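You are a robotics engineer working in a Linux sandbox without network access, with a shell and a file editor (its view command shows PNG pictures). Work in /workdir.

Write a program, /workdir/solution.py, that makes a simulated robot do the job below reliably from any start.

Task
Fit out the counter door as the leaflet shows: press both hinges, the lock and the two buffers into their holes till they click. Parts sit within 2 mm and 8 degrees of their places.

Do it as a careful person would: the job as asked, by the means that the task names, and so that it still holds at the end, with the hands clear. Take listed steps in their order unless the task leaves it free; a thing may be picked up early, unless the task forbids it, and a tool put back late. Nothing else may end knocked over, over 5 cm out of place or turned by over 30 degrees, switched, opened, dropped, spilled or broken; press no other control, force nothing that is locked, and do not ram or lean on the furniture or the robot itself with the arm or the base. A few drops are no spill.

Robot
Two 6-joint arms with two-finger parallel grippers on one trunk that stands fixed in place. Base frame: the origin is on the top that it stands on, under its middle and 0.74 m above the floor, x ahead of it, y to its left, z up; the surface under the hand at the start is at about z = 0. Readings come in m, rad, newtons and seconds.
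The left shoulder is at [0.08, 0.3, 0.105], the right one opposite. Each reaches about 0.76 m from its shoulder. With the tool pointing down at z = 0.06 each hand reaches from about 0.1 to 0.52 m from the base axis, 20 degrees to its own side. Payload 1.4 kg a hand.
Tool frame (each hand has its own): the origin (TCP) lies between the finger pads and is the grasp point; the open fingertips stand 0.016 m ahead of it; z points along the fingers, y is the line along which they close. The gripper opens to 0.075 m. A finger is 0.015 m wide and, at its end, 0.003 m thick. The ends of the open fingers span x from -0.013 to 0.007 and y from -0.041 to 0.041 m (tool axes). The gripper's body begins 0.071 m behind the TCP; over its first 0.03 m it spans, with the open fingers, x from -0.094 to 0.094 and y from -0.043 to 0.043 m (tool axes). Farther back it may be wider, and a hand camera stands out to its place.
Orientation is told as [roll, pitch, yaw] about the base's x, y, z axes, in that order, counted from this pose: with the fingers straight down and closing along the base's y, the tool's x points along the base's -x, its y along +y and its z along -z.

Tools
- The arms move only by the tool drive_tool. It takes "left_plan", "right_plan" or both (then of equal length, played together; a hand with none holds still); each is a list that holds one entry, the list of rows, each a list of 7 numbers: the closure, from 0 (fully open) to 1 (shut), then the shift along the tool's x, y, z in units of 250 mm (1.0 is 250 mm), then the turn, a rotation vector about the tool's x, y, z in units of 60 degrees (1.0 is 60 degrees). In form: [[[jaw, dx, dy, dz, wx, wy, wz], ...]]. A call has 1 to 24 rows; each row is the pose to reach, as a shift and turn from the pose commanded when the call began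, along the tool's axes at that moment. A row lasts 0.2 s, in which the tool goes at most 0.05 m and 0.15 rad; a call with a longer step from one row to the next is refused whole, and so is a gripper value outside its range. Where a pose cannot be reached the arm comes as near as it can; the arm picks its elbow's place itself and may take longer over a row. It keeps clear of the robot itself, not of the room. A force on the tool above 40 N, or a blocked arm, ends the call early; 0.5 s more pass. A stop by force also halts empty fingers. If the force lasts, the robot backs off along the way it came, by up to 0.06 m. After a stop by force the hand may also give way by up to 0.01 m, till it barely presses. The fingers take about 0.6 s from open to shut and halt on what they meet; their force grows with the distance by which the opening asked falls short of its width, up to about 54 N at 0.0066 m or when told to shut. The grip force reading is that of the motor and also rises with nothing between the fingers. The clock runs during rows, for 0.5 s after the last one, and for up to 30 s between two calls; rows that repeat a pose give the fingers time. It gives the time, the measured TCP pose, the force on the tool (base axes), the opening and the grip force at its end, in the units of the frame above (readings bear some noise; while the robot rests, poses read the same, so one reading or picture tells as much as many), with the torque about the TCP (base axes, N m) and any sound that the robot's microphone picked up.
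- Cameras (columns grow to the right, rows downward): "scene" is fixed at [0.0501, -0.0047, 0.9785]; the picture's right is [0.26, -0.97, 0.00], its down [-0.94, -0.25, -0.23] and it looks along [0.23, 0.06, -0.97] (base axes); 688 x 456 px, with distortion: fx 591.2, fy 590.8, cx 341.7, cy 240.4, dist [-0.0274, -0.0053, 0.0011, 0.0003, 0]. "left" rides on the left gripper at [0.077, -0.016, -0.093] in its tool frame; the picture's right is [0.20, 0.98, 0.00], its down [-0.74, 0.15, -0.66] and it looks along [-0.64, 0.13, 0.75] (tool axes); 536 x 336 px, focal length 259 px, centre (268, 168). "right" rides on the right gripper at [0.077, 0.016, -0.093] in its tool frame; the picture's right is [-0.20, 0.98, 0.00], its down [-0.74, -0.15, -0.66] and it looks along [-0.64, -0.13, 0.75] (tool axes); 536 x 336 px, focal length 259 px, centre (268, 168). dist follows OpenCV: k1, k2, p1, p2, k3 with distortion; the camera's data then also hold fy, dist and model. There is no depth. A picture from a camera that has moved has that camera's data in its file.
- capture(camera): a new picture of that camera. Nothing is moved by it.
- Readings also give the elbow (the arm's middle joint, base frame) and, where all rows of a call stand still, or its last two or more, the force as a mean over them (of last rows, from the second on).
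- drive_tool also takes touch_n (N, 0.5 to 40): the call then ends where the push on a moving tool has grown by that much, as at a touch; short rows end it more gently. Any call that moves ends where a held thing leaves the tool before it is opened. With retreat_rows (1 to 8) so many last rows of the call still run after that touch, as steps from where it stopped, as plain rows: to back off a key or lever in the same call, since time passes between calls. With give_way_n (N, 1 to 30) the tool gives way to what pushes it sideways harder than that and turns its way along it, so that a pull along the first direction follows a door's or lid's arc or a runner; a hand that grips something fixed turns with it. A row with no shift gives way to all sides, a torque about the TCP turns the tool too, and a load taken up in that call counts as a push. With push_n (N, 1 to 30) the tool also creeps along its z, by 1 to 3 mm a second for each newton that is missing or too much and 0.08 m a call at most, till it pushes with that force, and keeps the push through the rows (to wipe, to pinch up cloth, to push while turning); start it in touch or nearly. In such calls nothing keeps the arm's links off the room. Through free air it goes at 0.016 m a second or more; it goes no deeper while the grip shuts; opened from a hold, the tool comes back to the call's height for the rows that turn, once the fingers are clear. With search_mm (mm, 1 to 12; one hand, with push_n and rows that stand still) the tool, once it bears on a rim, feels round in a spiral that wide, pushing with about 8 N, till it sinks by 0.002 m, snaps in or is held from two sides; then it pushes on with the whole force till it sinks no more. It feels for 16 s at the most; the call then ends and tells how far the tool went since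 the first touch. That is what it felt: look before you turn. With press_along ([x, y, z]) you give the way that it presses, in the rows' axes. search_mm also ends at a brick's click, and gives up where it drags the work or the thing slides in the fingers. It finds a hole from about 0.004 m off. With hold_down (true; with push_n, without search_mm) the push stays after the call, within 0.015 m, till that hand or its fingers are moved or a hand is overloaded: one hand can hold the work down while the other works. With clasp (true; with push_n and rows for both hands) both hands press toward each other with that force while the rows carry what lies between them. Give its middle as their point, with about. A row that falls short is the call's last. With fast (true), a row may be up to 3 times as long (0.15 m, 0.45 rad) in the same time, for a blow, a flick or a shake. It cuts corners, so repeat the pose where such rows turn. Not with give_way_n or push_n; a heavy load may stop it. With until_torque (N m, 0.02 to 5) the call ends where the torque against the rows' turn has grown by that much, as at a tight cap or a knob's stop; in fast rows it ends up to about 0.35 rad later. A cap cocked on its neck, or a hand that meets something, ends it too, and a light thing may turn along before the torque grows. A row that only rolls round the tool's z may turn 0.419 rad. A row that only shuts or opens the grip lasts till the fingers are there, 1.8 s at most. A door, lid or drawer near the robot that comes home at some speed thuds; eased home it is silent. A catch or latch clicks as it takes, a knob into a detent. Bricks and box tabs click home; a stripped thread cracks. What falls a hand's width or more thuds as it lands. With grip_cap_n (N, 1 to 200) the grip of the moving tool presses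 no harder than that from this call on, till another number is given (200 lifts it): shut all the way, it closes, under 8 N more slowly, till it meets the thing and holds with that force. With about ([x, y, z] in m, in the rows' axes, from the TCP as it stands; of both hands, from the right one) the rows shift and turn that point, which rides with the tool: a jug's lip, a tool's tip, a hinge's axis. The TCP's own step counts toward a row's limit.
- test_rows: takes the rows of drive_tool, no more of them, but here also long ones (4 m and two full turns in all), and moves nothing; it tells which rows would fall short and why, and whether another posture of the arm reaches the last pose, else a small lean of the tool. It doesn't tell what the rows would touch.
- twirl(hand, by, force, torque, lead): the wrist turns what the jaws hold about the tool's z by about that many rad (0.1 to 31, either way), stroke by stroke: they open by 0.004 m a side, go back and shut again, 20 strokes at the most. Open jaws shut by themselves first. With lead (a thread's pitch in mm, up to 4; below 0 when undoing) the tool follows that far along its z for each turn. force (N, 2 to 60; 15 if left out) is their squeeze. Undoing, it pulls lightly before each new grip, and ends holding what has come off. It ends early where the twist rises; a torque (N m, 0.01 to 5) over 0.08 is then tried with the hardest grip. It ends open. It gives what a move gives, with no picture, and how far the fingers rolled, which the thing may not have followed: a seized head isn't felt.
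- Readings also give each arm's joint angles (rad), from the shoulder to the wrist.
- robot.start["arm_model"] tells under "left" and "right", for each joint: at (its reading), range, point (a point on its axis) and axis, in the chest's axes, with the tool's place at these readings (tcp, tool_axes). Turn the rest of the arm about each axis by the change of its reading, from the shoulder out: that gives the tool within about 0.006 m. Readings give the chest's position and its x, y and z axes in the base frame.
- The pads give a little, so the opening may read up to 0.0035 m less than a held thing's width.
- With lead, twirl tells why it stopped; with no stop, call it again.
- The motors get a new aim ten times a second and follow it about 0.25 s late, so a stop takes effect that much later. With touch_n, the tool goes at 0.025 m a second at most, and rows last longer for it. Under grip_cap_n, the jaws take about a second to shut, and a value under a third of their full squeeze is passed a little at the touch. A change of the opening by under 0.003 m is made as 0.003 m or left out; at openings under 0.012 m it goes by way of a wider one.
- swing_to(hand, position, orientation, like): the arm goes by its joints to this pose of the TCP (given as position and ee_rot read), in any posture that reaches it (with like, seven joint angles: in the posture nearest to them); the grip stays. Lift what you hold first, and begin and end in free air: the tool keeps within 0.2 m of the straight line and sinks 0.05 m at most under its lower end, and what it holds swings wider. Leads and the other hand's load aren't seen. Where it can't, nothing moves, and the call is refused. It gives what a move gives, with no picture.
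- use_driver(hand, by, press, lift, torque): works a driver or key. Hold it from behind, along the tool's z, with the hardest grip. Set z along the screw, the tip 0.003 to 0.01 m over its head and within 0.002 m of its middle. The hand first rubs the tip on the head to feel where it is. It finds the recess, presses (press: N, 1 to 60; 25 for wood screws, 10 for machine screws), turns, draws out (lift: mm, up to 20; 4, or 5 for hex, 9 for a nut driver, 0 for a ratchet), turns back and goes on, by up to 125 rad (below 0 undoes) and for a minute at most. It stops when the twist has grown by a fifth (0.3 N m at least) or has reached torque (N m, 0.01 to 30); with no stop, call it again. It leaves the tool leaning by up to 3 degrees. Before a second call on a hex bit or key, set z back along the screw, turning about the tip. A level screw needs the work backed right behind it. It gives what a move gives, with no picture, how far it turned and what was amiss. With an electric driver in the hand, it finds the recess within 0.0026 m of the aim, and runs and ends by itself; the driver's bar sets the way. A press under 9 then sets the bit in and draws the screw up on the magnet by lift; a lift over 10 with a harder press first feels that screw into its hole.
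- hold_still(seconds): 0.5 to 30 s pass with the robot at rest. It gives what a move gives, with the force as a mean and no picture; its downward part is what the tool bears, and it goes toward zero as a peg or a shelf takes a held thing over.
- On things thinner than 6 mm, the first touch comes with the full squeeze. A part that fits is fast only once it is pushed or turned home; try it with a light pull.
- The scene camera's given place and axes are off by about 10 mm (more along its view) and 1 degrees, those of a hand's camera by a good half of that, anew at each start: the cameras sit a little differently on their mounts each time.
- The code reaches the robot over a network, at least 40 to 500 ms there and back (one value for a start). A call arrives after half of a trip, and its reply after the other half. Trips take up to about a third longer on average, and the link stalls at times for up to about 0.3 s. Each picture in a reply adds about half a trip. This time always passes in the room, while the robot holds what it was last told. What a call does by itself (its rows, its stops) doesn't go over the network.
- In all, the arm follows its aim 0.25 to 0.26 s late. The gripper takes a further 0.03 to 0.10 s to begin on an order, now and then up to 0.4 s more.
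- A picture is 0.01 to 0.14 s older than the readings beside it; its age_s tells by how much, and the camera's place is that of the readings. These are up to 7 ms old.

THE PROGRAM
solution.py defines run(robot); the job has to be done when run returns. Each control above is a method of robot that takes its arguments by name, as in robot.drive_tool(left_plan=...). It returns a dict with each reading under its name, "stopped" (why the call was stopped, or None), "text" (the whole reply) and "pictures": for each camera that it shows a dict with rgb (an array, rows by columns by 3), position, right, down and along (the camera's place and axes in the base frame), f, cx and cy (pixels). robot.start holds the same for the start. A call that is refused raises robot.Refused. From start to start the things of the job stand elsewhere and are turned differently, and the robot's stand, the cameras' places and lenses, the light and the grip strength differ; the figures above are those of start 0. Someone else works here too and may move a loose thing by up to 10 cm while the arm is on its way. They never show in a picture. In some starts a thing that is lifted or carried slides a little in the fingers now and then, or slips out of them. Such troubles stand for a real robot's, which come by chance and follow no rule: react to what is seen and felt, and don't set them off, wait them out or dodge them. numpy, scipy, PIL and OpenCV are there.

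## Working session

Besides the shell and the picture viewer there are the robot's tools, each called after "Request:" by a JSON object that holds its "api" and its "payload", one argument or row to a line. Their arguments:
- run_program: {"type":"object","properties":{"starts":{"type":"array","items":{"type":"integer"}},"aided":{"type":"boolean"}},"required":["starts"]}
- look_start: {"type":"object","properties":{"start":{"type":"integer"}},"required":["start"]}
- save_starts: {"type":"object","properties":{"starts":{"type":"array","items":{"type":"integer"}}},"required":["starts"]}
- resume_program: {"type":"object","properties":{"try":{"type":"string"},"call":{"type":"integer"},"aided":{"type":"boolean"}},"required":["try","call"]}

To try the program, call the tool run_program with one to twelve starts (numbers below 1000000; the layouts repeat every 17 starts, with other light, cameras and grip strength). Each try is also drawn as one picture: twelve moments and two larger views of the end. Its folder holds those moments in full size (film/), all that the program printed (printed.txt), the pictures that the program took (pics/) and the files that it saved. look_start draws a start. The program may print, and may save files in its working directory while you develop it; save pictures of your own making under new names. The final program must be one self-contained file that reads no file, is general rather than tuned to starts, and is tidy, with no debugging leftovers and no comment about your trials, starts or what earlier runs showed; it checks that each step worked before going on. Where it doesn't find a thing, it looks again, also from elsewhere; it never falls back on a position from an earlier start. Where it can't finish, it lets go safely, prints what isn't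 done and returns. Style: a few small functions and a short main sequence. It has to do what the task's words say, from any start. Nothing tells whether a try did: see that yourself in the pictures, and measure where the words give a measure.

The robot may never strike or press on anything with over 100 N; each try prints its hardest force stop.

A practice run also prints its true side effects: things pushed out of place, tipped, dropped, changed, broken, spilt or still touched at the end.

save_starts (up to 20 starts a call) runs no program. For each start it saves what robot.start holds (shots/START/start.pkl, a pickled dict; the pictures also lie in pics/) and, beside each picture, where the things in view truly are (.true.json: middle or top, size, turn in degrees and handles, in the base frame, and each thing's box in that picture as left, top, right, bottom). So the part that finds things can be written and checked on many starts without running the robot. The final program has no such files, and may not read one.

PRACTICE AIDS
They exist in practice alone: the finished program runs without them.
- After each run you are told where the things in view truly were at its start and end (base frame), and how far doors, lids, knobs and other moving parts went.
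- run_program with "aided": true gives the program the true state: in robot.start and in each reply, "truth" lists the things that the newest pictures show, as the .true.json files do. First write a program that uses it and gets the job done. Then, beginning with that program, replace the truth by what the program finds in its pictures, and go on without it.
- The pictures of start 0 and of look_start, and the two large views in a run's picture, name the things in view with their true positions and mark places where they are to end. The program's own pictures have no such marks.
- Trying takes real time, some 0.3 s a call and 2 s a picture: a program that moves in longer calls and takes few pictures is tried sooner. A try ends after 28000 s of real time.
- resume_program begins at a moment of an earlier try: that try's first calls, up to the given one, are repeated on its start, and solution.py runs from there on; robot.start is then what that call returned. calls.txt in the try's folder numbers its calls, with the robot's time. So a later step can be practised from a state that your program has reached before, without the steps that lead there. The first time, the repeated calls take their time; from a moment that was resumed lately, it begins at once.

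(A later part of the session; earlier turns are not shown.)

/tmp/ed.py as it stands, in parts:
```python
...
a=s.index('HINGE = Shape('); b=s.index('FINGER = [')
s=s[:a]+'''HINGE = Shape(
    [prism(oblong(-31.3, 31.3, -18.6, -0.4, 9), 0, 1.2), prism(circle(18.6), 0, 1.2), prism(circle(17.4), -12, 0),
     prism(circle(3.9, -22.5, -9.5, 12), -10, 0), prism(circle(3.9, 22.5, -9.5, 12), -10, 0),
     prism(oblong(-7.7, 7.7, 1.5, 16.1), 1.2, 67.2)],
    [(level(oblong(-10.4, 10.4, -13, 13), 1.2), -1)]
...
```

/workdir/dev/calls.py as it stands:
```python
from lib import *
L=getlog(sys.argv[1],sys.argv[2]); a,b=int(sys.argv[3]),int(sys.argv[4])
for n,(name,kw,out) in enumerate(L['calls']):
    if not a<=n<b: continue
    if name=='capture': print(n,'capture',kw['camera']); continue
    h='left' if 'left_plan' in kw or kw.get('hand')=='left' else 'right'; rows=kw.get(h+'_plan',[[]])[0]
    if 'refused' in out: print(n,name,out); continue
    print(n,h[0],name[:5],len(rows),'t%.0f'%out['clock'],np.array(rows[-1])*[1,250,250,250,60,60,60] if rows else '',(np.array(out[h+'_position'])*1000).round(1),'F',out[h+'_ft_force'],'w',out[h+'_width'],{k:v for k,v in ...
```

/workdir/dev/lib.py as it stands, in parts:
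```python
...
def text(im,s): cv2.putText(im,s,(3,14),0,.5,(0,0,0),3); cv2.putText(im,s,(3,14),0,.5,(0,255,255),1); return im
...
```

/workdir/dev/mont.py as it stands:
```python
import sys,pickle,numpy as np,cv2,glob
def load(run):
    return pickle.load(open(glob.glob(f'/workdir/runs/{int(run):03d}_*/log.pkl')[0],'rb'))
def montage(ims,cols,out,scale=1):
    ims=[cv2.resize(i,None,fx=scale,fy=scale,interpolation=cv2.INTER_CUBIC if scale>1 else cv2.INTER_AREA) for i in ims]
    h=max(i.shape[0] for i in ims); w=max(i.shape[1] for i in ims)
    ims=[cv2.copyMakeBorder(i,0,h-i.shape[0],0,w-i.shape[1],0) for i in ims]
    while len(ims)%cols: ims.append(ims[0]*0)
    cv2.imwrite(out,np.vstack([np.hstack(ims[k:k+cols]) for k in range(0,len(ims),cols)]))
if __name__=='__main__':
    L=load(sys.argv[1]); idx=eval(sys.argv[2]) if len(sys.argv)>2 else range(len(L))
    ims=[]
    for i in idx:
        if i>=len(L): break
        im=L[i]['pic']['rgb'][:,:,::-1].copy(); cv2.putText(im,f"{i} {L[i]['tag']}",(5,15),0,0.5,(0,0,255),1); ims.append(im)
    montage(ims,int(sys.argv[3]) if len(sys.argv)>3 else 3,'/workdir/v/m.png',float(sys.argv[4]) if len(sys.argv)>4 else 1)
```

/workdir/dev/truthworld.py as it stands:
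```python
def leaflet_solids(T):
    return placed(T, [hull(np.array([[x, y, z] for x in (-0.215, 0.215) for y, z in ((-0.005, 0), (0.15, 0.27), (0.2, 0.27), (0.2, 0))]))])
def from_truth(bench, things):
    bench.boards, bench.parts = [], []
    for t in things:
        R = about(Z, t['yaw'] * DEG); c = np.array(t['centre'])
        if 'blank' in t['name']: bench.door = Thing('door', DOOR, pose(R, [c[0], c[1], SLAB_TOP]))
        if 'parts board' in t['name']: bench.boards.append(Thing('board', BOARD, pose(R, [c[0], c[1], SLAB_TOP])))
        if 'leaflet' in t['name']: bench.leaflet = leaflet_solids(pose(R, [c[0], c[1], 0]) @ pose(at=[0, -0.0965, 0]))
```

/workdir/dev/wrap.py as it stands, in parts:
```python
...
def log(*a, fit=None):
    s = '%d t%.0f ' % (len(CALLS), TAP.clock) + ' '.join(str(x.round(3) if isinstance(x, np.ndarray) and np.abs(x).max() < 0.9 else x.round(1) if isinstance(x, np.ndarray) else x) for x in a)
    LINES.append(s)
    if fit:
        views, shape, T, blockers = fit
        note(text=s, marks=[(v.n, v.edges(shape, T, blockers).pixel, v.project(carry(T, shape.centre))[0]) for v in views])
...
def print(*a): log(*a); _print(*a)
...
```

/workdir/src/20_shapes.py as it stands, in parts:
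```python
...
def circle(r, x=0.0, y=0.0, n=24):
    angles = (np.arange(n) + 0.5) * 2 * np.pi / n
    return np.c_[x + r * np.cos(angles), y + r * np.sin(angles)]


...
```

```bash
cd /workdir; head -150 runs/017_start0/log.txt | cut -c1-230
```

```text
72 t186   peak hinge [ 0.352 -0.248  0.028] 0.28
72 t186   peak hinge [0.364 0.256 0.028] 0.28
79 t215   inspect hinge [ 0.357 -0.257  0.049] tilt 0 0.78 [  0.7   0.8   0.9 192.3 219.1 161.1]
79 t215   peak hinge [ 0.352 -0.248  0.028] 0.28
79 t215   peak hinge [0.364 0.256 0.028] 0.28
85 t234   inspect hinge [ 0.357 -0.258  0.048] tilt 0 0.72 [  0.8   0.7   0.6 133.9 186.5 161.9]
85 t234   peak lock [ 0.268 -0.232  0.028] 0.7
92 t259   inspect lock [ 0.269 -0.234  0.017] tilt 2 0.61 [  0.6   0.6   0.6 158.  158.  136.5]
92 t259   peak buffer [0.268 0.336 0.01 ] 0.64
92 t259   peak buffer [ 0.216 -0.248  0.01 ] 0.64
92 t259   peak buffer [ 0.428 -0.6    0.01 ] 0.37
100 t287   inspect buffer [0.269 0.338 0.008] tilt 90 0.73 [ 0.7  0.6  0.7 39.4 57.5 54.2]
100 t287   peak buffer [ 0.216 -0.248  0.01 ] 0.64
100 t287   peak buffer [ 0.428 -0.6    0.01 ] 0.37
100 t287   peak buffer [0.372 0.26  0.028] 0.35
109 t316   inspect buffer [ 0.217 -0.248  0.009] tilt 88 0.62 [ 0.5  0.7  0.5 51.8 47.3 55.4]
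109 t316 plan hinge
109 t316 pick hinge right cost 3.3 tilts -15 -15 0.015 0.028999999999999998
112 t323   see part 0.70 [ 0.001  0.089 -0.876]
116 t340   gripped [-0.196 -0.036  0.258 -0.593  0.657 -0.632] 0.0174
119 t343   in hand 0.65 [ 0.5 -2.1 -0.   0.5 -0.3 -0.6] 0.0174
119 t343 Trying again: no free way for the right arm
128 t367   inspect hinge [ 0.357 -0.257  0.048] tilt 0 0.72 [  0.7   0.6   0.8 225.8 134.7 179.1]
128 t367 plan hinge
128 t367 pick hinge right cost 3.3 tilts -15 -15 0.015 0.028999999999999998
132 t383   see part 0.65 [-0.795  0.535 -0.856]
135 t394   gripped [-0.3  0.2  0.3 -0.8  1.2 -0.3] 0.0174
138 t398   in hand 0.64 [ 0.1  0.4  0.3 -1.4 -0.3 -1.4] 0.0174
138 t398 Trying again: no free way for the right arm
147 t421   inspect hinge [ 0.356 -0.257  0.048] tilt 1 0.76 [  0.7   0.7   0.8 204.9 188.  171.6]
147 t421 plan hinge
147 t421 pick hinge right cost 3.8 tilts -16 -15 0.015 0.028999999999999998
150 t431   see part 0.72 [ 0.028 -0.335 -0.043]
153 t442   gripped [-0.102  0.15   0.44  -0.877  0.828 -0.286] 0.0174
156 t446   in hand 0.58 [ 0.4 -2.7 -0.2  1.8  0.  -2.2] 0.0174
156 t446 Trying again: no free way for the right arm
165 t470   inspect hinge [ 0.356 -0.257  0.048] tilt 1 0.73 [  0.7   0.6   0.8 194.6 182.8 144.9]
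165 t470 plan hinge
165 t470 pick hinge right cost 3.8 tilts -15 -15 0.015 0.028999999999999998
169 t485   see part 0.65 [-0.203 -0.036 -0.05 ]
173 t502   gripped [-0.039  0.074  0.011 -0.084 -0.343 -0.055] 0.0174
176 t506   in hand 0.62 [-0.1 -0.6  0.   0.6 -0.2 -1.6] 0.0174
176 t506 Trying again: no free way for the right arm
186 t531   inspect hinge [ 0.356 -0.256  0.048] tilt 1 0.71 [  0.7   0.6   0.8 223.4 132.2 148. ]
186 t531 plan hinge
186 t531 pick hinge right cost 4.0 tilts -1 0 0.015 0.028999999999999998
190 t547   see part 0.70 [ 0.165 -0.045 -0.043]
192 t552   gripped [-0.3 -0.2  0.  -0.2  0.3 -0.9] 0.0174
195 t556   in hand 0.71 [ 0.4 -1.5  0.   1.  -0.2 -0.2] 0.0174
199 t570   in hand 0.71 [ 0.082  0.557  0.066 -0.769 -0.095  0.742] 0.0174
199 t570   door 0.82 97 [ 0.481  0.187 -0.707]
199 t570   fit [-0.2  0.1 -0.2 -0.4  1.4 28.7]
203 t586   in hand 0.74 [-0.046  0.37   0.069 -0.582 -0.128  0.641] 0.0174
203 t586   door 0.84 82 [ 1.1  0.6 -0.1]
203 t586   fit [-0.3  0.  -0.2 -0.5  0.5 17.5]
208 t604   light [ 0.1 -0.  -0.1 -0.3  1.1 10.9] F[0.9, 3.2, 1.7] 
210 t623   search [ 0.2 -0.6 -0.2  0.6  0.4  2.2] F[-0.9, 2.9, 12.1] the right tool went since the first touch: [-0.0002, -0.0003, -0.0002]
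211 t623   in hand 0.72 [-0.002  0.358  0.032 -0.587 -0.014  0.553] 0.0174
211 t623   door 0.85 74 [ 1.2  0.6 -0.4]
211 t623   fit [-0.1 -0.7 -0.2  0.5  0.7  2. ]
213 t625   firm [ 0.7 -1.1 -0.1 -0.6  1.2  2.3] F[-0.2, 3.7, 11.1] 
220 t643   door 0.84 208 [ 0.424 -0.418  0.103]
223 t650   press left [ 0.1 -1.  -0.1 -0.4  0.4 -2.5] F[-0.3, 2.0, 9.9] 
228 t658   door 0.85 210 [ 0.784 -0.36   0.153]
231 t666   press left [ 0.2 -0.9 -0.1 -0.5  0.1 -2.2] F[-0.3, 1.2, 9.4] 
234 t670   door 0.85 185 [ 0.899 -0.311  0.051]
234 t670   home? 0.46 167 0
241 t688   inspect hinge [0.13  0.061 0.047] tilt 1 0.6 [  0.5   0.6   0.6 198.8 190.7 208.6]
245 t706   door 0.85 200 [ 0.027 -0.384  0.023]
248 t714   press left [ 0.2 -0.6 -0.  -1.9 -0.6 -1.9] F[-1.0, 0.5, 10.3] 
253 t722   door 0.84 206 [ 0.785 -0.368  0.224]
256 t730   press left [ 0.1 -0.9  0.1 -0.3 -0.3 -2.2] F[-0.9, 1.3, 9.8] 
259 t734   door 0.84 183 [ 0.892 -0.362  0.257]
259 t734   home? 0.49 170 0
265 t748   inspect hinge [0.129 0.061 0.047] tilt 1 0.61 [  0.6   0.7   0.5 172.2 211.2 160.5]
268 t764   door 0.84 202 [ 0.216 -0.581  0.152]
271 t772   press left [ 0.2 -0.9 -0.  -0.3 -0.8 -2. ] F[-0.2, 1.8, 9.9] 
276 t780   door 0.84 210 [ 0.826 -0.102  0.037]
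279 t788   press left [ 0.3 -0.9  0.1 -0.3 -0.6 -2.2] F[-2.0, 1.7, 9.6] 
282 t792   door 0.84 181 [ 0.431 -0.392  0.076]
282 t792   home? 0.49 179 0
289 t808   inspect hinge [0.13  0.061 0.049] tilt 0 0.57 [  0.5   0.7   0.5 187.6 140.7 162.6]
292 t822   door 0.84 207 [ 0.765 -0.526  0.337]
295 t830   press left [ 0.018 -0.426 -0.075  0.784  0.732  0.029] F[-0.4, 0.6, 7.5] 
300 t838   door 0.84 203 [ 0.585 -0.334  0.103]
303 t846   press left [-0.1 -0.2 -0.1  1.2  0.4 -0.2] F[0.2, 1.2, 8.1] 
306 t851   door 0.85 188 [ 0.392 -0.197  0.119]
306 t851   home? 0.47 174 0
312 t863   inspect hinge [0.13  0.061 0.049] tilt 1 0.54 [  0.5   0.5   0.6 182.5 183.9 167.6]
315 t879   door 0.84 204 [ 0.672 -0.49   0.343]
318 t887   press left [ 0.1 -0.2 -0.   1.1  0.1  0.4] F[-1.1, 0.3, 7.7] 
323 t895   door 0.84 200 [ 0.584 -0.464  0.332]
326 t903   press left [-0.  -0.4 -0.1  1.3 -0.3  0.1] F[-0.4, 0.1, 8.0] 
329 t907   door 0.84 180 [ 0.163 -0.577  0.21 ]
329 t907   home? 0.47 176 0
335 t920   inspect hinge [0.129 0.062 0.047] tilt 1 0.64 [  0.7   0.6   0.6 200.  185.3 195.7]
339 t938   door 0.85 212 [ 0.742 -0.358  0.219]
342 t946   press left [-0.  -0.8  0.  -0.4  0.2 -1.8] F[-1.2, 1.6, 8.9] 
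347 t954   door 0.84 209 [ 0.726 -0.194  0.176]
350 t962   press left [ 0.1 -0.9  0.1 -0.  -0.4 -2.1] F[0.0, 1.3, 9.4] 
353 t966   door 0.85 183 [ 1.1 -0.4  0.2]
353 t966   home? 0.46 184 0
360 t982   inspect hinge [0.13  0.061 0.047] tilt 0 0.59 [  0.5   0.7   0.5 183.  196.8 186.4]
363 t999   door 0.84 208 [ 0.542 -0.381  0.327]
366 t1006   press left [ 0.1 -0.7 -0.2 -0.4 -0.  -2.1] F[-0.5, 1.4, 9.8] 
371 t1015   door 0.84 208 [ 0.268 -0.473  0.287]
374 t1022   press left [ 0.2 -0.8 -0.1 -0.3 -0.5 -2.1] F[-0.5, 1.6, 9.5] 
377 t1026   door 0.84 187 [ 1.  -0.3  0.2]
377 t1026   home? 0.49 167 0
384 t1043   inspect hinge [0.13  0.061 0.049] tilt 1 0.61 [  0.6   0.6   0.6 171.1 173.  150.2]
387 t1060   door 0.84 203 [ 0.691 -0.512  0.407]
390 t1068   press left [-0.05  -0.244 -0.007  0.759  0.279 -0.173] F[0.6, 1.2, 8.9] 
395 t1076   door 0.84 198 [ 0.274 -0.358  0.036]
398 t1084   press left [ 0.003 -0.536 -0.035  0.485 -0.249 -0.422] F[-0.9, -0.1, 8.6] 
401 t1088   door 0.84 181 [ 0.579 -0.257  0.14 ]
401 t1088   home? 0.46 171 0
407 t1101   inspect hinge [0.13  0.061 0.049] tilt 1 0.59 [  0.5   0.5   0.6 187.9 187.3 199.9]
410 t1118   door 0.84 207 [ 0.649 -0.348  0.282]
413 t1126   press left [-0.  -0.3 -0.   1.1  0.2 -0.1] F[-0.6, 1.5, 8.9] 
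418 t1134   door 0.85 204 [ 0.881 -0.311  0.238]
421 t1142   press left [ 0.1 -0.2 -0.1  1.5  0.2 -0.4] F[-0.7, -0.1, 7.8] 
424 t1146   door 0.85 189 [ 0.233 -0.297  0.049]
424 t1146   home? 0.47 177 0
431 t1161   inspect hinge [0.13  0.061 0.047] tilt 0 0.57 [  0.6   0.6   0.5 184.8 215.8 165.8]
434 t1177   door 0.84 208 [ 0.491 -0.503  0.291]
437 t1184   press left [ 0.1 -0.9 -0.  -0.9  0.5 -1.3] F[-0.3, 1.0, 10.2] 
442 t1193   door 0.84 211 [ 0.797 -0.468  0.291]
445 t1200   press left [ 0.1 -0.8  0.1 -0.4  0.  -1.4] F[-0.4, 0.5, 9.8] 
448 t1204   door 0.85 187 [ 0.733 -0.484  0.194]
448 t1204   home? 0.46 175 0
454 t1217   inspect hinge [0.13  0.061 0.049] tilt 0 0.59 [  0.6   0.5   0.6 167.  193.2 162.7]
457 t1233   door 0.84 198 [-0.016 -0.741  0.155]
460 t1240   press left [ 0.  -0.2 -0.1  1.2 -0.5  0.1] F[-0.3, 0.2, 8.3] 
465 t1249   door 0.84 207 [ 0.825 -0.197  0.103]
468 t1256   press left [-0.053 -0.51  -0.046  0.438 -0.261  0.171] F[-0.8, 0.7, 8.9] 
471 t1261   door 0.84 181 [ 0.887 -0.385  0.257]
471 t1261   home? 0.48 173 0
478 t1278   inspect hinge [0.13  0.061 0.047] tilt 0 0.63 [  0.6   0.6   0.7 190.9 187.3 212.4]
481 t1295   door 0.85 206 [ 0.54  -0.529  0.301]
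484 t1303   press left [ 0.  -1.1 -0.  -0.4  0.4 -2. ] F[-0.4, 1.5, 10.2] 
489 t1311   door 0.85 207 [ 1.  -0.3  0.2]
492 t1319   press left [ 0.  -1.  -0.1 -0.4  0.2 -1.9] F[0.0, 1.2, 8.8] 
495 t1323   door 0.84 185 [ 1.  -0.2  0.2]
495 t1323   home? 0.47 171 0
502 t1340   inspect hinge [0.13  0.06  0.047] tilt 0 0.65 [  0.6   0.7   0.7 205.6 178.  178.7]
505 t1356   door 0.84 206 [ 0.824 -0.372  0.156]
508 t1364   press left [ 0.2 -0.7 -0.   0.1 -0.1 -2.4] F[-0.4, 1.8, 11.1] 
513 t1372   door 0.84 207 [ 0.573 -0.397  0.297]
516 t1380   press left [ 0.1 -1.   0.1 -0.6  0.8 -2.2] F[-0.5, 1.1, 10.3] 
519 t1384   door 0.85 186 [ 0.853 -0.24   0.203]
```

```bash
cd /workdir; grep -n -E "plan" runs/017_start0/log.txt | cut -c1-60 | tr '\n' ';'; echo; awk '/plan lock/{f=1} f' runs/017_start0/log.txt | head -34 | cut -c1-200; echo ...; awk '/plan buffer/{f=1} f' runs/017_start0/log.txt | head -120 | cut -c1-200
```

```text
17:109 t316 plan hinge;24:128 t367 plan hinge;31:147 t421 plan hinge;38:165 t470 plan hinge;45:186 t531 plan hinge;174:601 t1595 plan lock;261:878 t2349 plan buffer;269:903 t2429 plan buffer;277:925 t2485 plan buffer;282:939 t2526 plan buffer;290:960 t2582 plan buffer;300:984 t2646 plan buffer;308:1007 t2708 plan buffer;316:1031 t2775 plan buffer;328:1069 t2877 plan buffer;337:1092 t2937 plan buffer;346:1117 t3003 plan buffer;351:1131 t3040 plan buffer;363:1170 t3149 plan buffer;414:1259 t3366 plan buffer;419:1275 t3416 plan buffer;427:1295 t3465 plan buffer;436:1316 t3518 plan buffer;450:1359 t3638 plan buffer;458:1382 t3701 plan buffer;467:1407 t3760 plan buffer;
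601 t1595 plan lock
601 t1595 pick lock right cost 4.0 tilts 2 0 0.0394 0.053399999999999996
606 t1622   see part 0.74 [ 0.111 -0.318 -0.035]
609 t1632   gripped [ 0.011 -0.055  0.112  0.74  -0.235  0.614] 0.0394
612 t1635   in hand 0.58 [ 0.   2.7 -0.1  0.5 -0.1 -1. ] 0.0394
614 t1639   in hand 0.58 [-0.  -2.5 -0.1  1.1 -0.1 -1.3] 0.0394
614 t1639   door 0.91 147 [ 0.818  0.425 -0.167]
614 t1639   fit [ 2.7  0.2 -0.2 -2.2 -1.7 33.9]
618 t1655   in hand 0.66 [ 0.  -2.   0.  -1.4 -0.3  2. ] 0.0394
618 t1655   door 0.91 130 [ 2.  -0.   0.1]
618 t1655   fit [ 2.1  0.1  0.1  0.1  2.6 19.6]
623 t1674   light [ 0.   0.2 -0.1 -0.6  0.1 16.4] F[1.6, 0.8, 0.1] 
625 t1693   search [-0.  -0.3 -0.1 -0.2 -0.3  1.5] F[-1.6, 2.0, 10.5] the right tool went since the first touch: [0.0, 0.0002, -0.0001]
626 t1693   in hand 0.69 [ 0.1 -0.1  0.  -1.6 -0.3  1.7] 0.0391
626 t1693   door 0.88 87 [ 1.   0.2 -0. ]
626 t1693   fit [ 0.1 -0.3 -0.2  1.   0.7 -0.1]
628 t1696   firm [ 0.106 -0.426 -0.154  0.821  0.591 -0.05 ] F[0.3, 2.0, 11.5] 
633 t1704   door 0.89 159 [ 0.679  0.459 -0.236]
636 t1712   press right [ 0.7 -0.1 -0.  -0.3 -2.4  0. ] F[0.8, 0.8, 6.9] 
641 t1720   door 0.90 158 [ 0.26   0.823 -0.275]
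644 t1728   press right [ 0.6 -0.2  0.  -0.5 -1.4 -0. ] F[-1.0, 1.1, 6.3] 
647 t1732   door 0.89 157 [0.9 1.1 0.7]
647 t1732   home? 0.69 153 0
653 t1745   inspect lock [ 0.276 -0.048  0.018] tilt 0 0.65 [  0.5   0.6   0.7 136.  148.  151.1]
657 t1763   door 0.90 160 [ 1.   0.4 -0.2]
660 t1771   press right [ 0.8 -0.1 -0.2 -0.4 -2.3  0.5] F[-0.5, 0.5, 7.1] 
665 t1779   door 0.89 159 [ 0.56   0.316 -0.197]
668 t1786   press right [ 0.6 -0.1 -0.1  0.  -1.3  0.4] F[-0.5, 1.2, 7.2] 
671 t1791   door 0.90 161 [1.1 0.7 0.7]
671 t1791   home? 0.74 152 0
677 t1804   inspect lock [ 0.276 -0.047  0.017] tilt 0 0.69 [  0.5   0.8   0.7 152.6 155.2 148.7]
681 t1823   door 0.90 153 [ 0.704  0.71  -0.165]
685 t1836   press right [ 0.6  0.   0.1  0.8 -1.4 -0.2] F[0.4, 0.7, 6.9] 
690 t1844   door 0.90 162 [0.887 0.493 0.269]
...
878 t2349 plan buffer
878 t2349 pick buffer left cost 19.5 tilts 0 90 0.022 0.036
882 t2374   see part 0.73 [-0.589  0.509  0.636]
885 t2384   gripped [-0.  -0.  -0.1 -1.1  0.1 -0.5] 0.0186
888 t2387   in hand 0.69 [-0.  -0.2 -0.  -0.6  0.3  1. ] 0.0186
888 t2387   lay [ 0.181 -0.001  0.026] tilt 90
891 t2398   in hand 0.67 [-0.  -0.1 -0.  -0.6  0.2  1. ] 0.0186
903 t2429   inspect buffer [ 0.181 -0.002  0.026] tilt 89 0.87 [ 0.8  0.8  0.8 51.  65.  56.4]
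903 t2429 plan buffer
903 t2429 pick buffer right cost 7.9 tilts -54 35 0.0158 0.0298
906 t2437   see part 0.84 [ 1.9  0.5 -0.4]
909 t2447   gripped [-0.3  0.   0.  -1.2  0.5  0.9] 0.0139
912 t2451   in hand 0.55 [ 0.  -0.2  0.   1.2 -0.  -1.2] 0.0139
912 t2451   lay [ 0.182 -0.001  0.026] tilt 90
914 t2456   in hand 0.78 [ 0.1  0.1 -0.  -0.7 -0.3  1.3] 0.0139
925 t2485   inspect buffer [0.185 0.002 0.026] tilt 90 0.8 [ 0.8  0.7  0.7 57.4 59.1 56.1]
925 t2485 plan buffer
925 t2485 pick buffer right cost 8.4 tilts -55 35 0.0158 0.0298
929 t2500   see part 0.87 [ 0.781 -0.171 -0.15 ]
930 t2503 Trying again: the fingers met something by the buffer
939 t2526   inspect buffer [0.185 0.002 0.027] tilt 89 0.82 [ 0.7  0.7  0.8 55.3 54.  57.4]
939 t2526 plan buffer
939 t2526 pick buffer right cost 7.9 tilts -54 35 0.0158 0.0298
943 t2541   see part 0.86 [ 1.1 -0.5 -1.2]
946 t2551   gripped [-0.  -0.2 -0.  -1.1  0.2 -0.7] 0.0139
949 t2554   in hand 0.48 [-0.   6.  -0.  -3.   0.   1.8] 0.0139
950 t2561     ! stopped in row 24 (right hand): the held thing left the tool; the commanded pose is now the measured one 
951 t2562 Trying again: stopped in row 24 (right hand): the held thing left the tool; the commanded pose is now the measured one
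960 t2582   inspect buffer [ 0.139 -0.107  0.027] tilt 90 0.84 [ 0.7  0.8  0.8 52.7 52.3 64.5]
960 t2582 plan buffer
960 t2582 pick buffer right cost 9.0 tilts -51 39 0.0158 0.0298
964 t2597   see part 0.87 [ 0.  -0.3 -1.1]
968 t2612   gripped [ 0.1  0.2  0.2 -0.2 -1.1  0.4] 0.0146
971 t2616   in hand 0.76 [ 0.   2.7 -0.   0.1 -0.1 -1.3] 0.0146
971 t2616   lay [ 0.182 -0.001  0.026] tilt 90
974 t2624   in hand 0.44 [-0.  -0.2 -0.  -3.1  0.1  2.7] 0.0146
974 t2624   in hand 0.44 [-0.  -0.2 -0.  -3.1  0.1  2.7] 0.0146
974 t2624 Trying again: the buffer slipped
984 t2646   inspect buffer [0.182 0.001 0.026] tilt 89 0.68 [ 0.8  0.3  0.8 62.7 55.4 53.4]
984 t2646 plan buffer
984 t2646 pick buffer right cost 10.0 tilts -54 35 0.0158 0.0298
987 t2656   see part 0.85 [ 0.05   0.695 -0.717]
991 t2672   gripped [ 0.023 -0.116 -0.082 -0.392  0.421 -0.086] 0.0139
994 t2676   in hand 0.63 [ 0.  -0.1  0.   1.9  0.  -3.2] 0.0139
994 t2676   lay [ 0.182 -0.001  0.026] tilt 90
996 t2679   in hand 0.74 [ 0.1  2.7 -0.  -1.7 -0.2  3. ] 0.0139
1007 t2708   inspect buffer [0.182 0.004 0.027] tilt 89 0.81 [ 0.7  0.8  0.8 57.7 52.6 56.1]
1007 t2708 plan buffer
1007 t2708 pick buffer right cost 8.6 tilts -50 39 0.0158 0.0298
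1011 t2723   see part 0.86 [ 2.1 -0.3 -1.2]
1015 t2738   gripped [ 0.1 -0.1 -0.   0.1 -1.4 -0.5] 0.0139
1018 t2742   in hand 0.72 [-0.   2.7 -0.   0.6  0.  -2.3] 0.0139
1018 t2742   lay [ 0.182 -0.001  0.026] tilt 90
1020 t2745   in hand 0.73 [ 0.019 -0.157 -0.01  -0.451 -0.083  0.681] 0.0139
1031 t2775   inspect buffer [0.181 0.002 0.026] tilt 90 0.68 [ 0.8  0.7  0.4 53.1 59.9 53. ]
1031 t2775 plan buffer
1031 t2775 pick buffer right cost 9.9 tilts -55 35 0.0158 0.0298
1036 t2792   see part 0.85 [ 2.7  0.6 -0.2]
1040 t2807   gripped [ 0.139  0.035  0.059  0.043 -0.361 -0.554] 0.0139
1043 t2811   in hand 0.70 [ 0.   2.8 -0.   0.  -0.1 -0.7] 0.0139
1044 t2818     ! stopped in row 18 (right hand): the held thing left the tool; the commanded pose is now the measured one 
1045 t2818 Trying again: stopped in row 18 (right hand): the held thing left the tool; the commanded pose is now the measured one
1054 t2839   inspect buffer [ 0.173 -0.111  0.009] tilt 40 0.14 [ 0.1  0.1  0.1 23.4 22.5 23.7]
1063 t2862   peak buffer [ 0.188 -0.152  0.01 ] 0.66
1063 t2862   peak buffer [ 0.264 -0.228  0.028] 0.52
1063 t2862   peak buffer [0.132 0.052 0.028] 0.51
1069 t2877   inspect buffer [ 0.187 -0.151  0.008] tilt 91 0.85 [ 0.7  0.8  0.8 53.4 54.  59.2]
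1069 t2877 plan buffer
1069 t2877 pick buffer right cost 18.9 tilts -1 90 0.0158 0.0298
1072 t2886   see part 0.80 [0.807 0.573 0.659]
1076 t2901   gripped [-0.14   0.053  0.262  0.276  0.194 -0.342] 0.0139
1079 t2905   in hand 0.54 [ 0.   6.1  0.   0.9 -0.  -3. ] 0.0139
1079 t2905   lay [0.247 0.025 0.026] tilt 90
1081 t2909   in hand 0.47 [ 0.   6.1 -0.1  1.9 -0.2 -3.6] 0.0139
1082 t2912     ! stopped in row 7 (right hand): the force on the tool changed by as much as was asked; the commanded pose now lies on the row's line, as far along as the tool got 
1092 t2937   inspect buffer [0.244 0.027 0.025] tilt 90 0.7 [ 0.8  0.4  0.8 44.9 55.9 51.2]
1092 t2937 plan buffer
1092 t2937 pick buffer right cost 19.4 tilts -15 75 0.0158 0.0298
1097 t2955   see part 0.79 [1.6 0.6 0.8]
1101 t2970   gripped [-0.223 -0.029 -0.013  0.625  0.845  0.808] 0.0139
1104 t2974   in hand 0.64 [ 0.   6.   0.   0.9 -0.  -2.9] 0.0139
1104 t2974   lay [0.247 0.025 0.026] tilt 90
1106 t2977   in hand 0.66 [ 0.   6.1 -0.  -0.3 -0.  -0.8] 0.0139
1107 t2980     ! stopped in row 9 (right hand): the force on the tool changed by as much as was asked; the commanded pose now lies on the row's line, as far along as the tool got 
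1117 t3003   inspect buffer [0.244 0.029 0.025] tilt 90 0.83 [ 0.7  0.8  0.8 60.9 47.1 53.1]
1117 t3003 plan buffer
1117 t3003 pick buffer left cost 19.6 tilts -15 -105 0.0158 0.0298
1121 t3017   see part 0.72 [-0.739 -0.677  0.871]
1122 t3020 Trying again: the fingers met something by the buffer
1131 t3040   inspect buffer [0.245 0.029 0.026] tilt 89 0.79 [ 0.7  0.7  0.7 64.6 38.6 40.3]
1131 t3040 plan buffer
1131 t3040 pick buffer right cost 10.5 tilts -44 45 0.0158 0.0298
1136 t3057   see part 0.87 [ 1.7 -0.2 -0.3]
1140 t3073   gripped [ 0.041  0.002 -0.079  0.344  0.46   0.035] 0.0139
1143 t3076   in hand 0.47 [ 0.1  0.2  0.  -2.4 -0.2  2.4] 0.0139
1145 t3084     ! stopped in row 3 (right hand): the held thing left the tool; the commanded pose is now the measured one thud
1146 t3085 Trying again: stopped in row 3 (right hand): the held thing left the tool; the commanded pose is now the measured one
1155 t3107   inspect buffer [ 0.197 -0.111  0.03 ] tilt 140 0.18 [ 0.2  0.2  0.1 27.1 57.2 61.5]
1164 t3134   peak buffer [ 0.212 -0.156  0.01 ] 0.65
1164 t3134   peak buffer [0.132 0.056 0.028] 0.52
1164 t3134   peak buffer [ 0.26  -0.224  0.028] 0.31
1170 t3149   inspect buffer [ 0.215 -0.159  0.008] tilt 61 0.8 [ 0.7  0.8  0.7 53.6 53.6 54.8]
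1170 t3149 plan buffer
1170 t3149 pick buffer right cost 6.9 tilts 16 -45 0.0158 0.0298
1174 t3162   see part 0.72 [-0.128  0.082  0.009]
1177 t3172   gripped [-0.031 -0.082  0.09  -0.336  0.643  0.141] 0.0139
1180 t3176   in hand 0.56 [-0.  -2.9  0.   2.6  0.  -2.7] 0.0139
1182 t3181   in hand 0.58 [-0.004  0.054  0.003 -0.218 -0.021  0.231] 0.0139
1182 t3181   door 0.83 141 [ 0.3 -0.9  0. ]
1182 t3181   fit [ 0.3 -0.5  0.1  3.1 -0.8 27.8]
1186 t3198   in hand 0.69 [ 0.081  0.19  -0.056  0.099 -0.229 -0.13 ] 0.0146
1186 t3198   door 0.83 129 [ 0.11  -0.577  0.08 ]
1186 t3198   fit [ 0.4  0.1  0.  -0.6  1.1 14.9]
1194 t3207   light [ 0.5 -0.4  0.1  1.9  0.4 13.8] F[0.1, 0.1, 1.1] 
1196 t3220   search [ 0.5 -0.3  0.2  2.   1.1 12.3] F[-0.1, 0.2, 1.0] 
1197 t3220   in hand 0.71 [ 0.037  0.016 -0.023 -0.122 -0.103  0.189] 0.0146
1197 t3220   door 0.81 120 [ 0.324 -0.609  0.133]
1197 t3220   fit [ 0.5 -0.2  0.3  2.1  1.  12.2]
1199 t3222   in hand 0.72 [ 0.02  -0.069 -0.01  -0.142 -0.056  0.226] 0.0146
1199 t3222   door 0.82 130 [ 1.2 -0.7  0.3]
```

```bash
cd /workdir/dev; cat > fits.py <<'E'
# usage: fits.py RUN START half call-range...   shows logged fits
from lib import *
f=f'/workdir/runs/{int(sys.argv[1]):03d}_start{sys.argv[2]}/log.pkl'; L=pickle.load(open(f,'rb')); half=int(sys.argv[3]); ims=[]
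R=[list(map(int,a.split('-'))) for a in sys.argv[4:]]
for N in L['notes']:
    if 'marks' not in N or not any(r[0]<=N['call']<=r[-1] for r in R): continue
    if (' door ' in N['text'])!=(half==0): continue
    for n,px,c in N['marks']:
        im=cv2.imdecode(list(L['calls'][n][2]['pictures'].values())[0]['rgb'],1)[:,:,::-1]; im=(255*(im/255.)**0.6).astype('u1'); o=np.zeros(2); sc=1
        if half: o=c.round()-half; sc=130/half; im=cv2.resize(cv2.warpAffine(im,np.array([[1,0,-o[0]],[0,1,-o[1]]],float),(2*half,2*half)),(260,260),interpolation=cv2.INTER_CUBIC)
        im=np.ascontiguousarray(im)
        for p in px: cv2.circle(im,tuple((((p-o+.5)*sc-.5)*16).astype(int)),10,(0,255,0),-1,16,4)
        w=N['text'].split(); ims.append(text(im,' '.join([w[0]]+w[2:5])))
montage(ims[:30],6 if half else 3,'../v/m.png'); print(len(ims))
E
python fits.py 17 0 45 906-914 943-949 964-974 1036-1043 1136-1143 1174-1199; python calls.py 17 0 943 952 | cut -c1-260;  python calls.py 17 0 206 213 | cut -c1-260; python calls.py 17 0 1186 1197 | cut -c1-300
```

```text
19
943 r drive 10 t2544 [ 0.6  23.88 -6.49 12.56  0.84 -0.08  0.5 ] [182.3  -7.8  43.6] F [0.1, 0.6, 0.5] w 0.0298 {'touch_n': 8} 
944 r drive 23 t2549 [ 0.6  -5.35 -0.7  -1.06  0.59  0.06  0.39] [181.2  -8.3  43.4] F [0.8, 0.4, -0.6] w 0.0298  
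945 r drive 4 t2551 [ 1. -0. -0.  0. -0.  0. -0.] [181.   -8.2  43.4] F [0.1, -0.8, 0.4] w 0.0139  
946 r swing 0 t2552  [180.9  -8.1  43.5] F [-0.2, 0.8, 1.2] w 0.0139 {'like': [0.96, -0.264, 0.0, 2.663, -0.138, 1.059, -0.34]} 
947 r drive 11 t2554 [  1.   -34.64   0.21 -20.98   0.22  -0.61  -0.37] [179.9  -9.8  72.6] F [0.4, 0.3, -2.8] w 0.0139  
948 capture right
949 r drive 24 t2561 [   1.     81.83   45.36  -73.83  -29.29   53.52 -114.29] [ 137.9 -104.6   64.1] F [1.3, 0.0, 1.2] w 0.0  ['stopped in row 24 (right hand): the held thing left the tool; the commanded pose is now the measured one']
950 r swing 0 t2562  [ 138.4 -104.5   64.4] F [-0.5, 0.0, 0.4] w 0.0 {'like': [1.747, -0.482, 0.0, 2.588, 0.883, 2.021, -1.777]} 
951 r drive 4 t2564 [ 0.87  0.    0.    0.   -0.   -0.   -0.  ] [ 138.2 -104.4   64.4] F [0.9, 1.0, 0.0] w 0.0099  
206 r drive 3 t603 [ 1.  0. -0.  0.  0.  0.  0.] [121.2  70.3  96. ] F [0.9, 3.2, 1.7] w 0.0174 {'push_n': 5} 
207 r swing 0 t604  [121.2  70.1  95.9] F [0.1, -0.4, -0.3] w 0.0174 {'like': [1.442, 0.546, 0.0, 1.236, 1.34, 1.524, -0.489]} 
208 r drive 3 t622 [ 1.  0.  0.  0. -0. -0. -0.] [121.8  69.9  86. ] F [-0.9, 2.9, 12.1] w 0.0174 {'push_n': 10, 'search_mm': 3} ['the right tool went since the first touch: [-0.0002, -0.0003, -0.0002]']
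209 r swing 0 t623  [121.9  69.7  87.1] F [-0.3, 1.0, 4.4] w 0.0174 {'like': [1.442, 0.538, 0.0, 1.288, 1.29, 1.531, -0.483]} 
210 capture right
211 r drive 3 t624 [ 1.  0.  0.  0. -0.  0. -0.] [121.4  69.   86.1] F [-0.2, 3.7, 11.1] w 0.0174 {'push_n': 30} 
212 r swing 0 t625  [120.9  68.8  87.5] F [-0.2, -0.6, 3.9] w 0.0174 {'like': [1.443, 0.518, 0.0, 1.316, 1.267, 1.531, -0.483]} 
1186 r drive 23 t3199 [ 1.    1.3   0.86  2.76 -0.21 -0.41  0.16] [ 142.  -100.3   55.5] F [-0.4, 0.8, 1.6] w 0.0146  ["right hand out of reach, approached as far as the arm can: row 4 (row 4: the arm would meet the robot's body; "]
1187 r swing 0 t3200  [ 142.  -100.    55.7] F [0.5, -0.5, -0.2] w 0.0146 {'like': [1.271, -0.775, 0.0, 2.712, 0.469, 1.768, 0.312]} 
1188 r drive 23 t3202 [ 1.    2.23 -2.08  3.39  0.47 -0.36 -0.09] [ 142.  -100.2   55.1] F [0.1, 1.5, 1.0] w 0.0146  ["right hand out of reach, approached as far as the arm can: row 4 (row 4: the arm would meet the robot's body; "]
1189 r swing 0 t3202  [ 141.8 -100.    55. ] F [0.3, 1.1, -0.2] w 0.0146 {'like': [1.271, -0.775, 0.0, 2.716, 0.466, 1.768, 0.312]} 
1190 r drive 23 t3204 [ 1.    3.52 -3.13  3.86  0.71 -0.23 -0.28] [ 141.2 -100.3   53.7] F [0.5, -1.5, 0.8] w 0.0146  ["right hand out of reach, approached as far as the arm can: row 4 (row 4: the arm would meet the robot's body; "]
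1191 r swing 0 t3205  [ 141.5 -100.4   53.8] F [0.0, 0.0, 0.0] w 0.0146 {'like': [1.274, -0.768, 0.0, 2.716, 0.466, 1.766, 0.314]} 
1192 r drive 3 t3206 [ 1.  0.  0.  0. -0. -0.  0.] [ 141.4 -100.5   53.6] F [0.1, 0.1, 1.1] w 0.0146 {'push_n': 5} ["right hand out of reach, approached as far as the arm can: row 2 (row 2: the arm would meet the robot's body; "]
1193 r swing 0 t3207  [ 141.4 -100.4   53.7] F [0.5, 0.8, 0.5] w 0.0146 {'like': [1.272, -0.768, 0.0, 2.716, 0.466, 1.766, 0.314]} 
1194 r drive 3 t3219 [ 1.  0.  0.  0. -0.  0. -0.] [ 141.1 -101.    52.1] F [-0.1, 0.2, 1.0] w 0.0146 {'push_n': 10, 'search_mm': 3} ["right hand out of reach, approached as far as the arm can: row 2, 3 (row 2: the arm would meet the robot's bod"]
1195 r swing 0 t3220  [ 141.  -101.    52.1] F [-0.6, -0.5, 0.2] w 0.0146 {'like': [1.272, -0.768, 0.0, 2.721, 0.464, 1.766, 0.314]} 
1196 capture right
```

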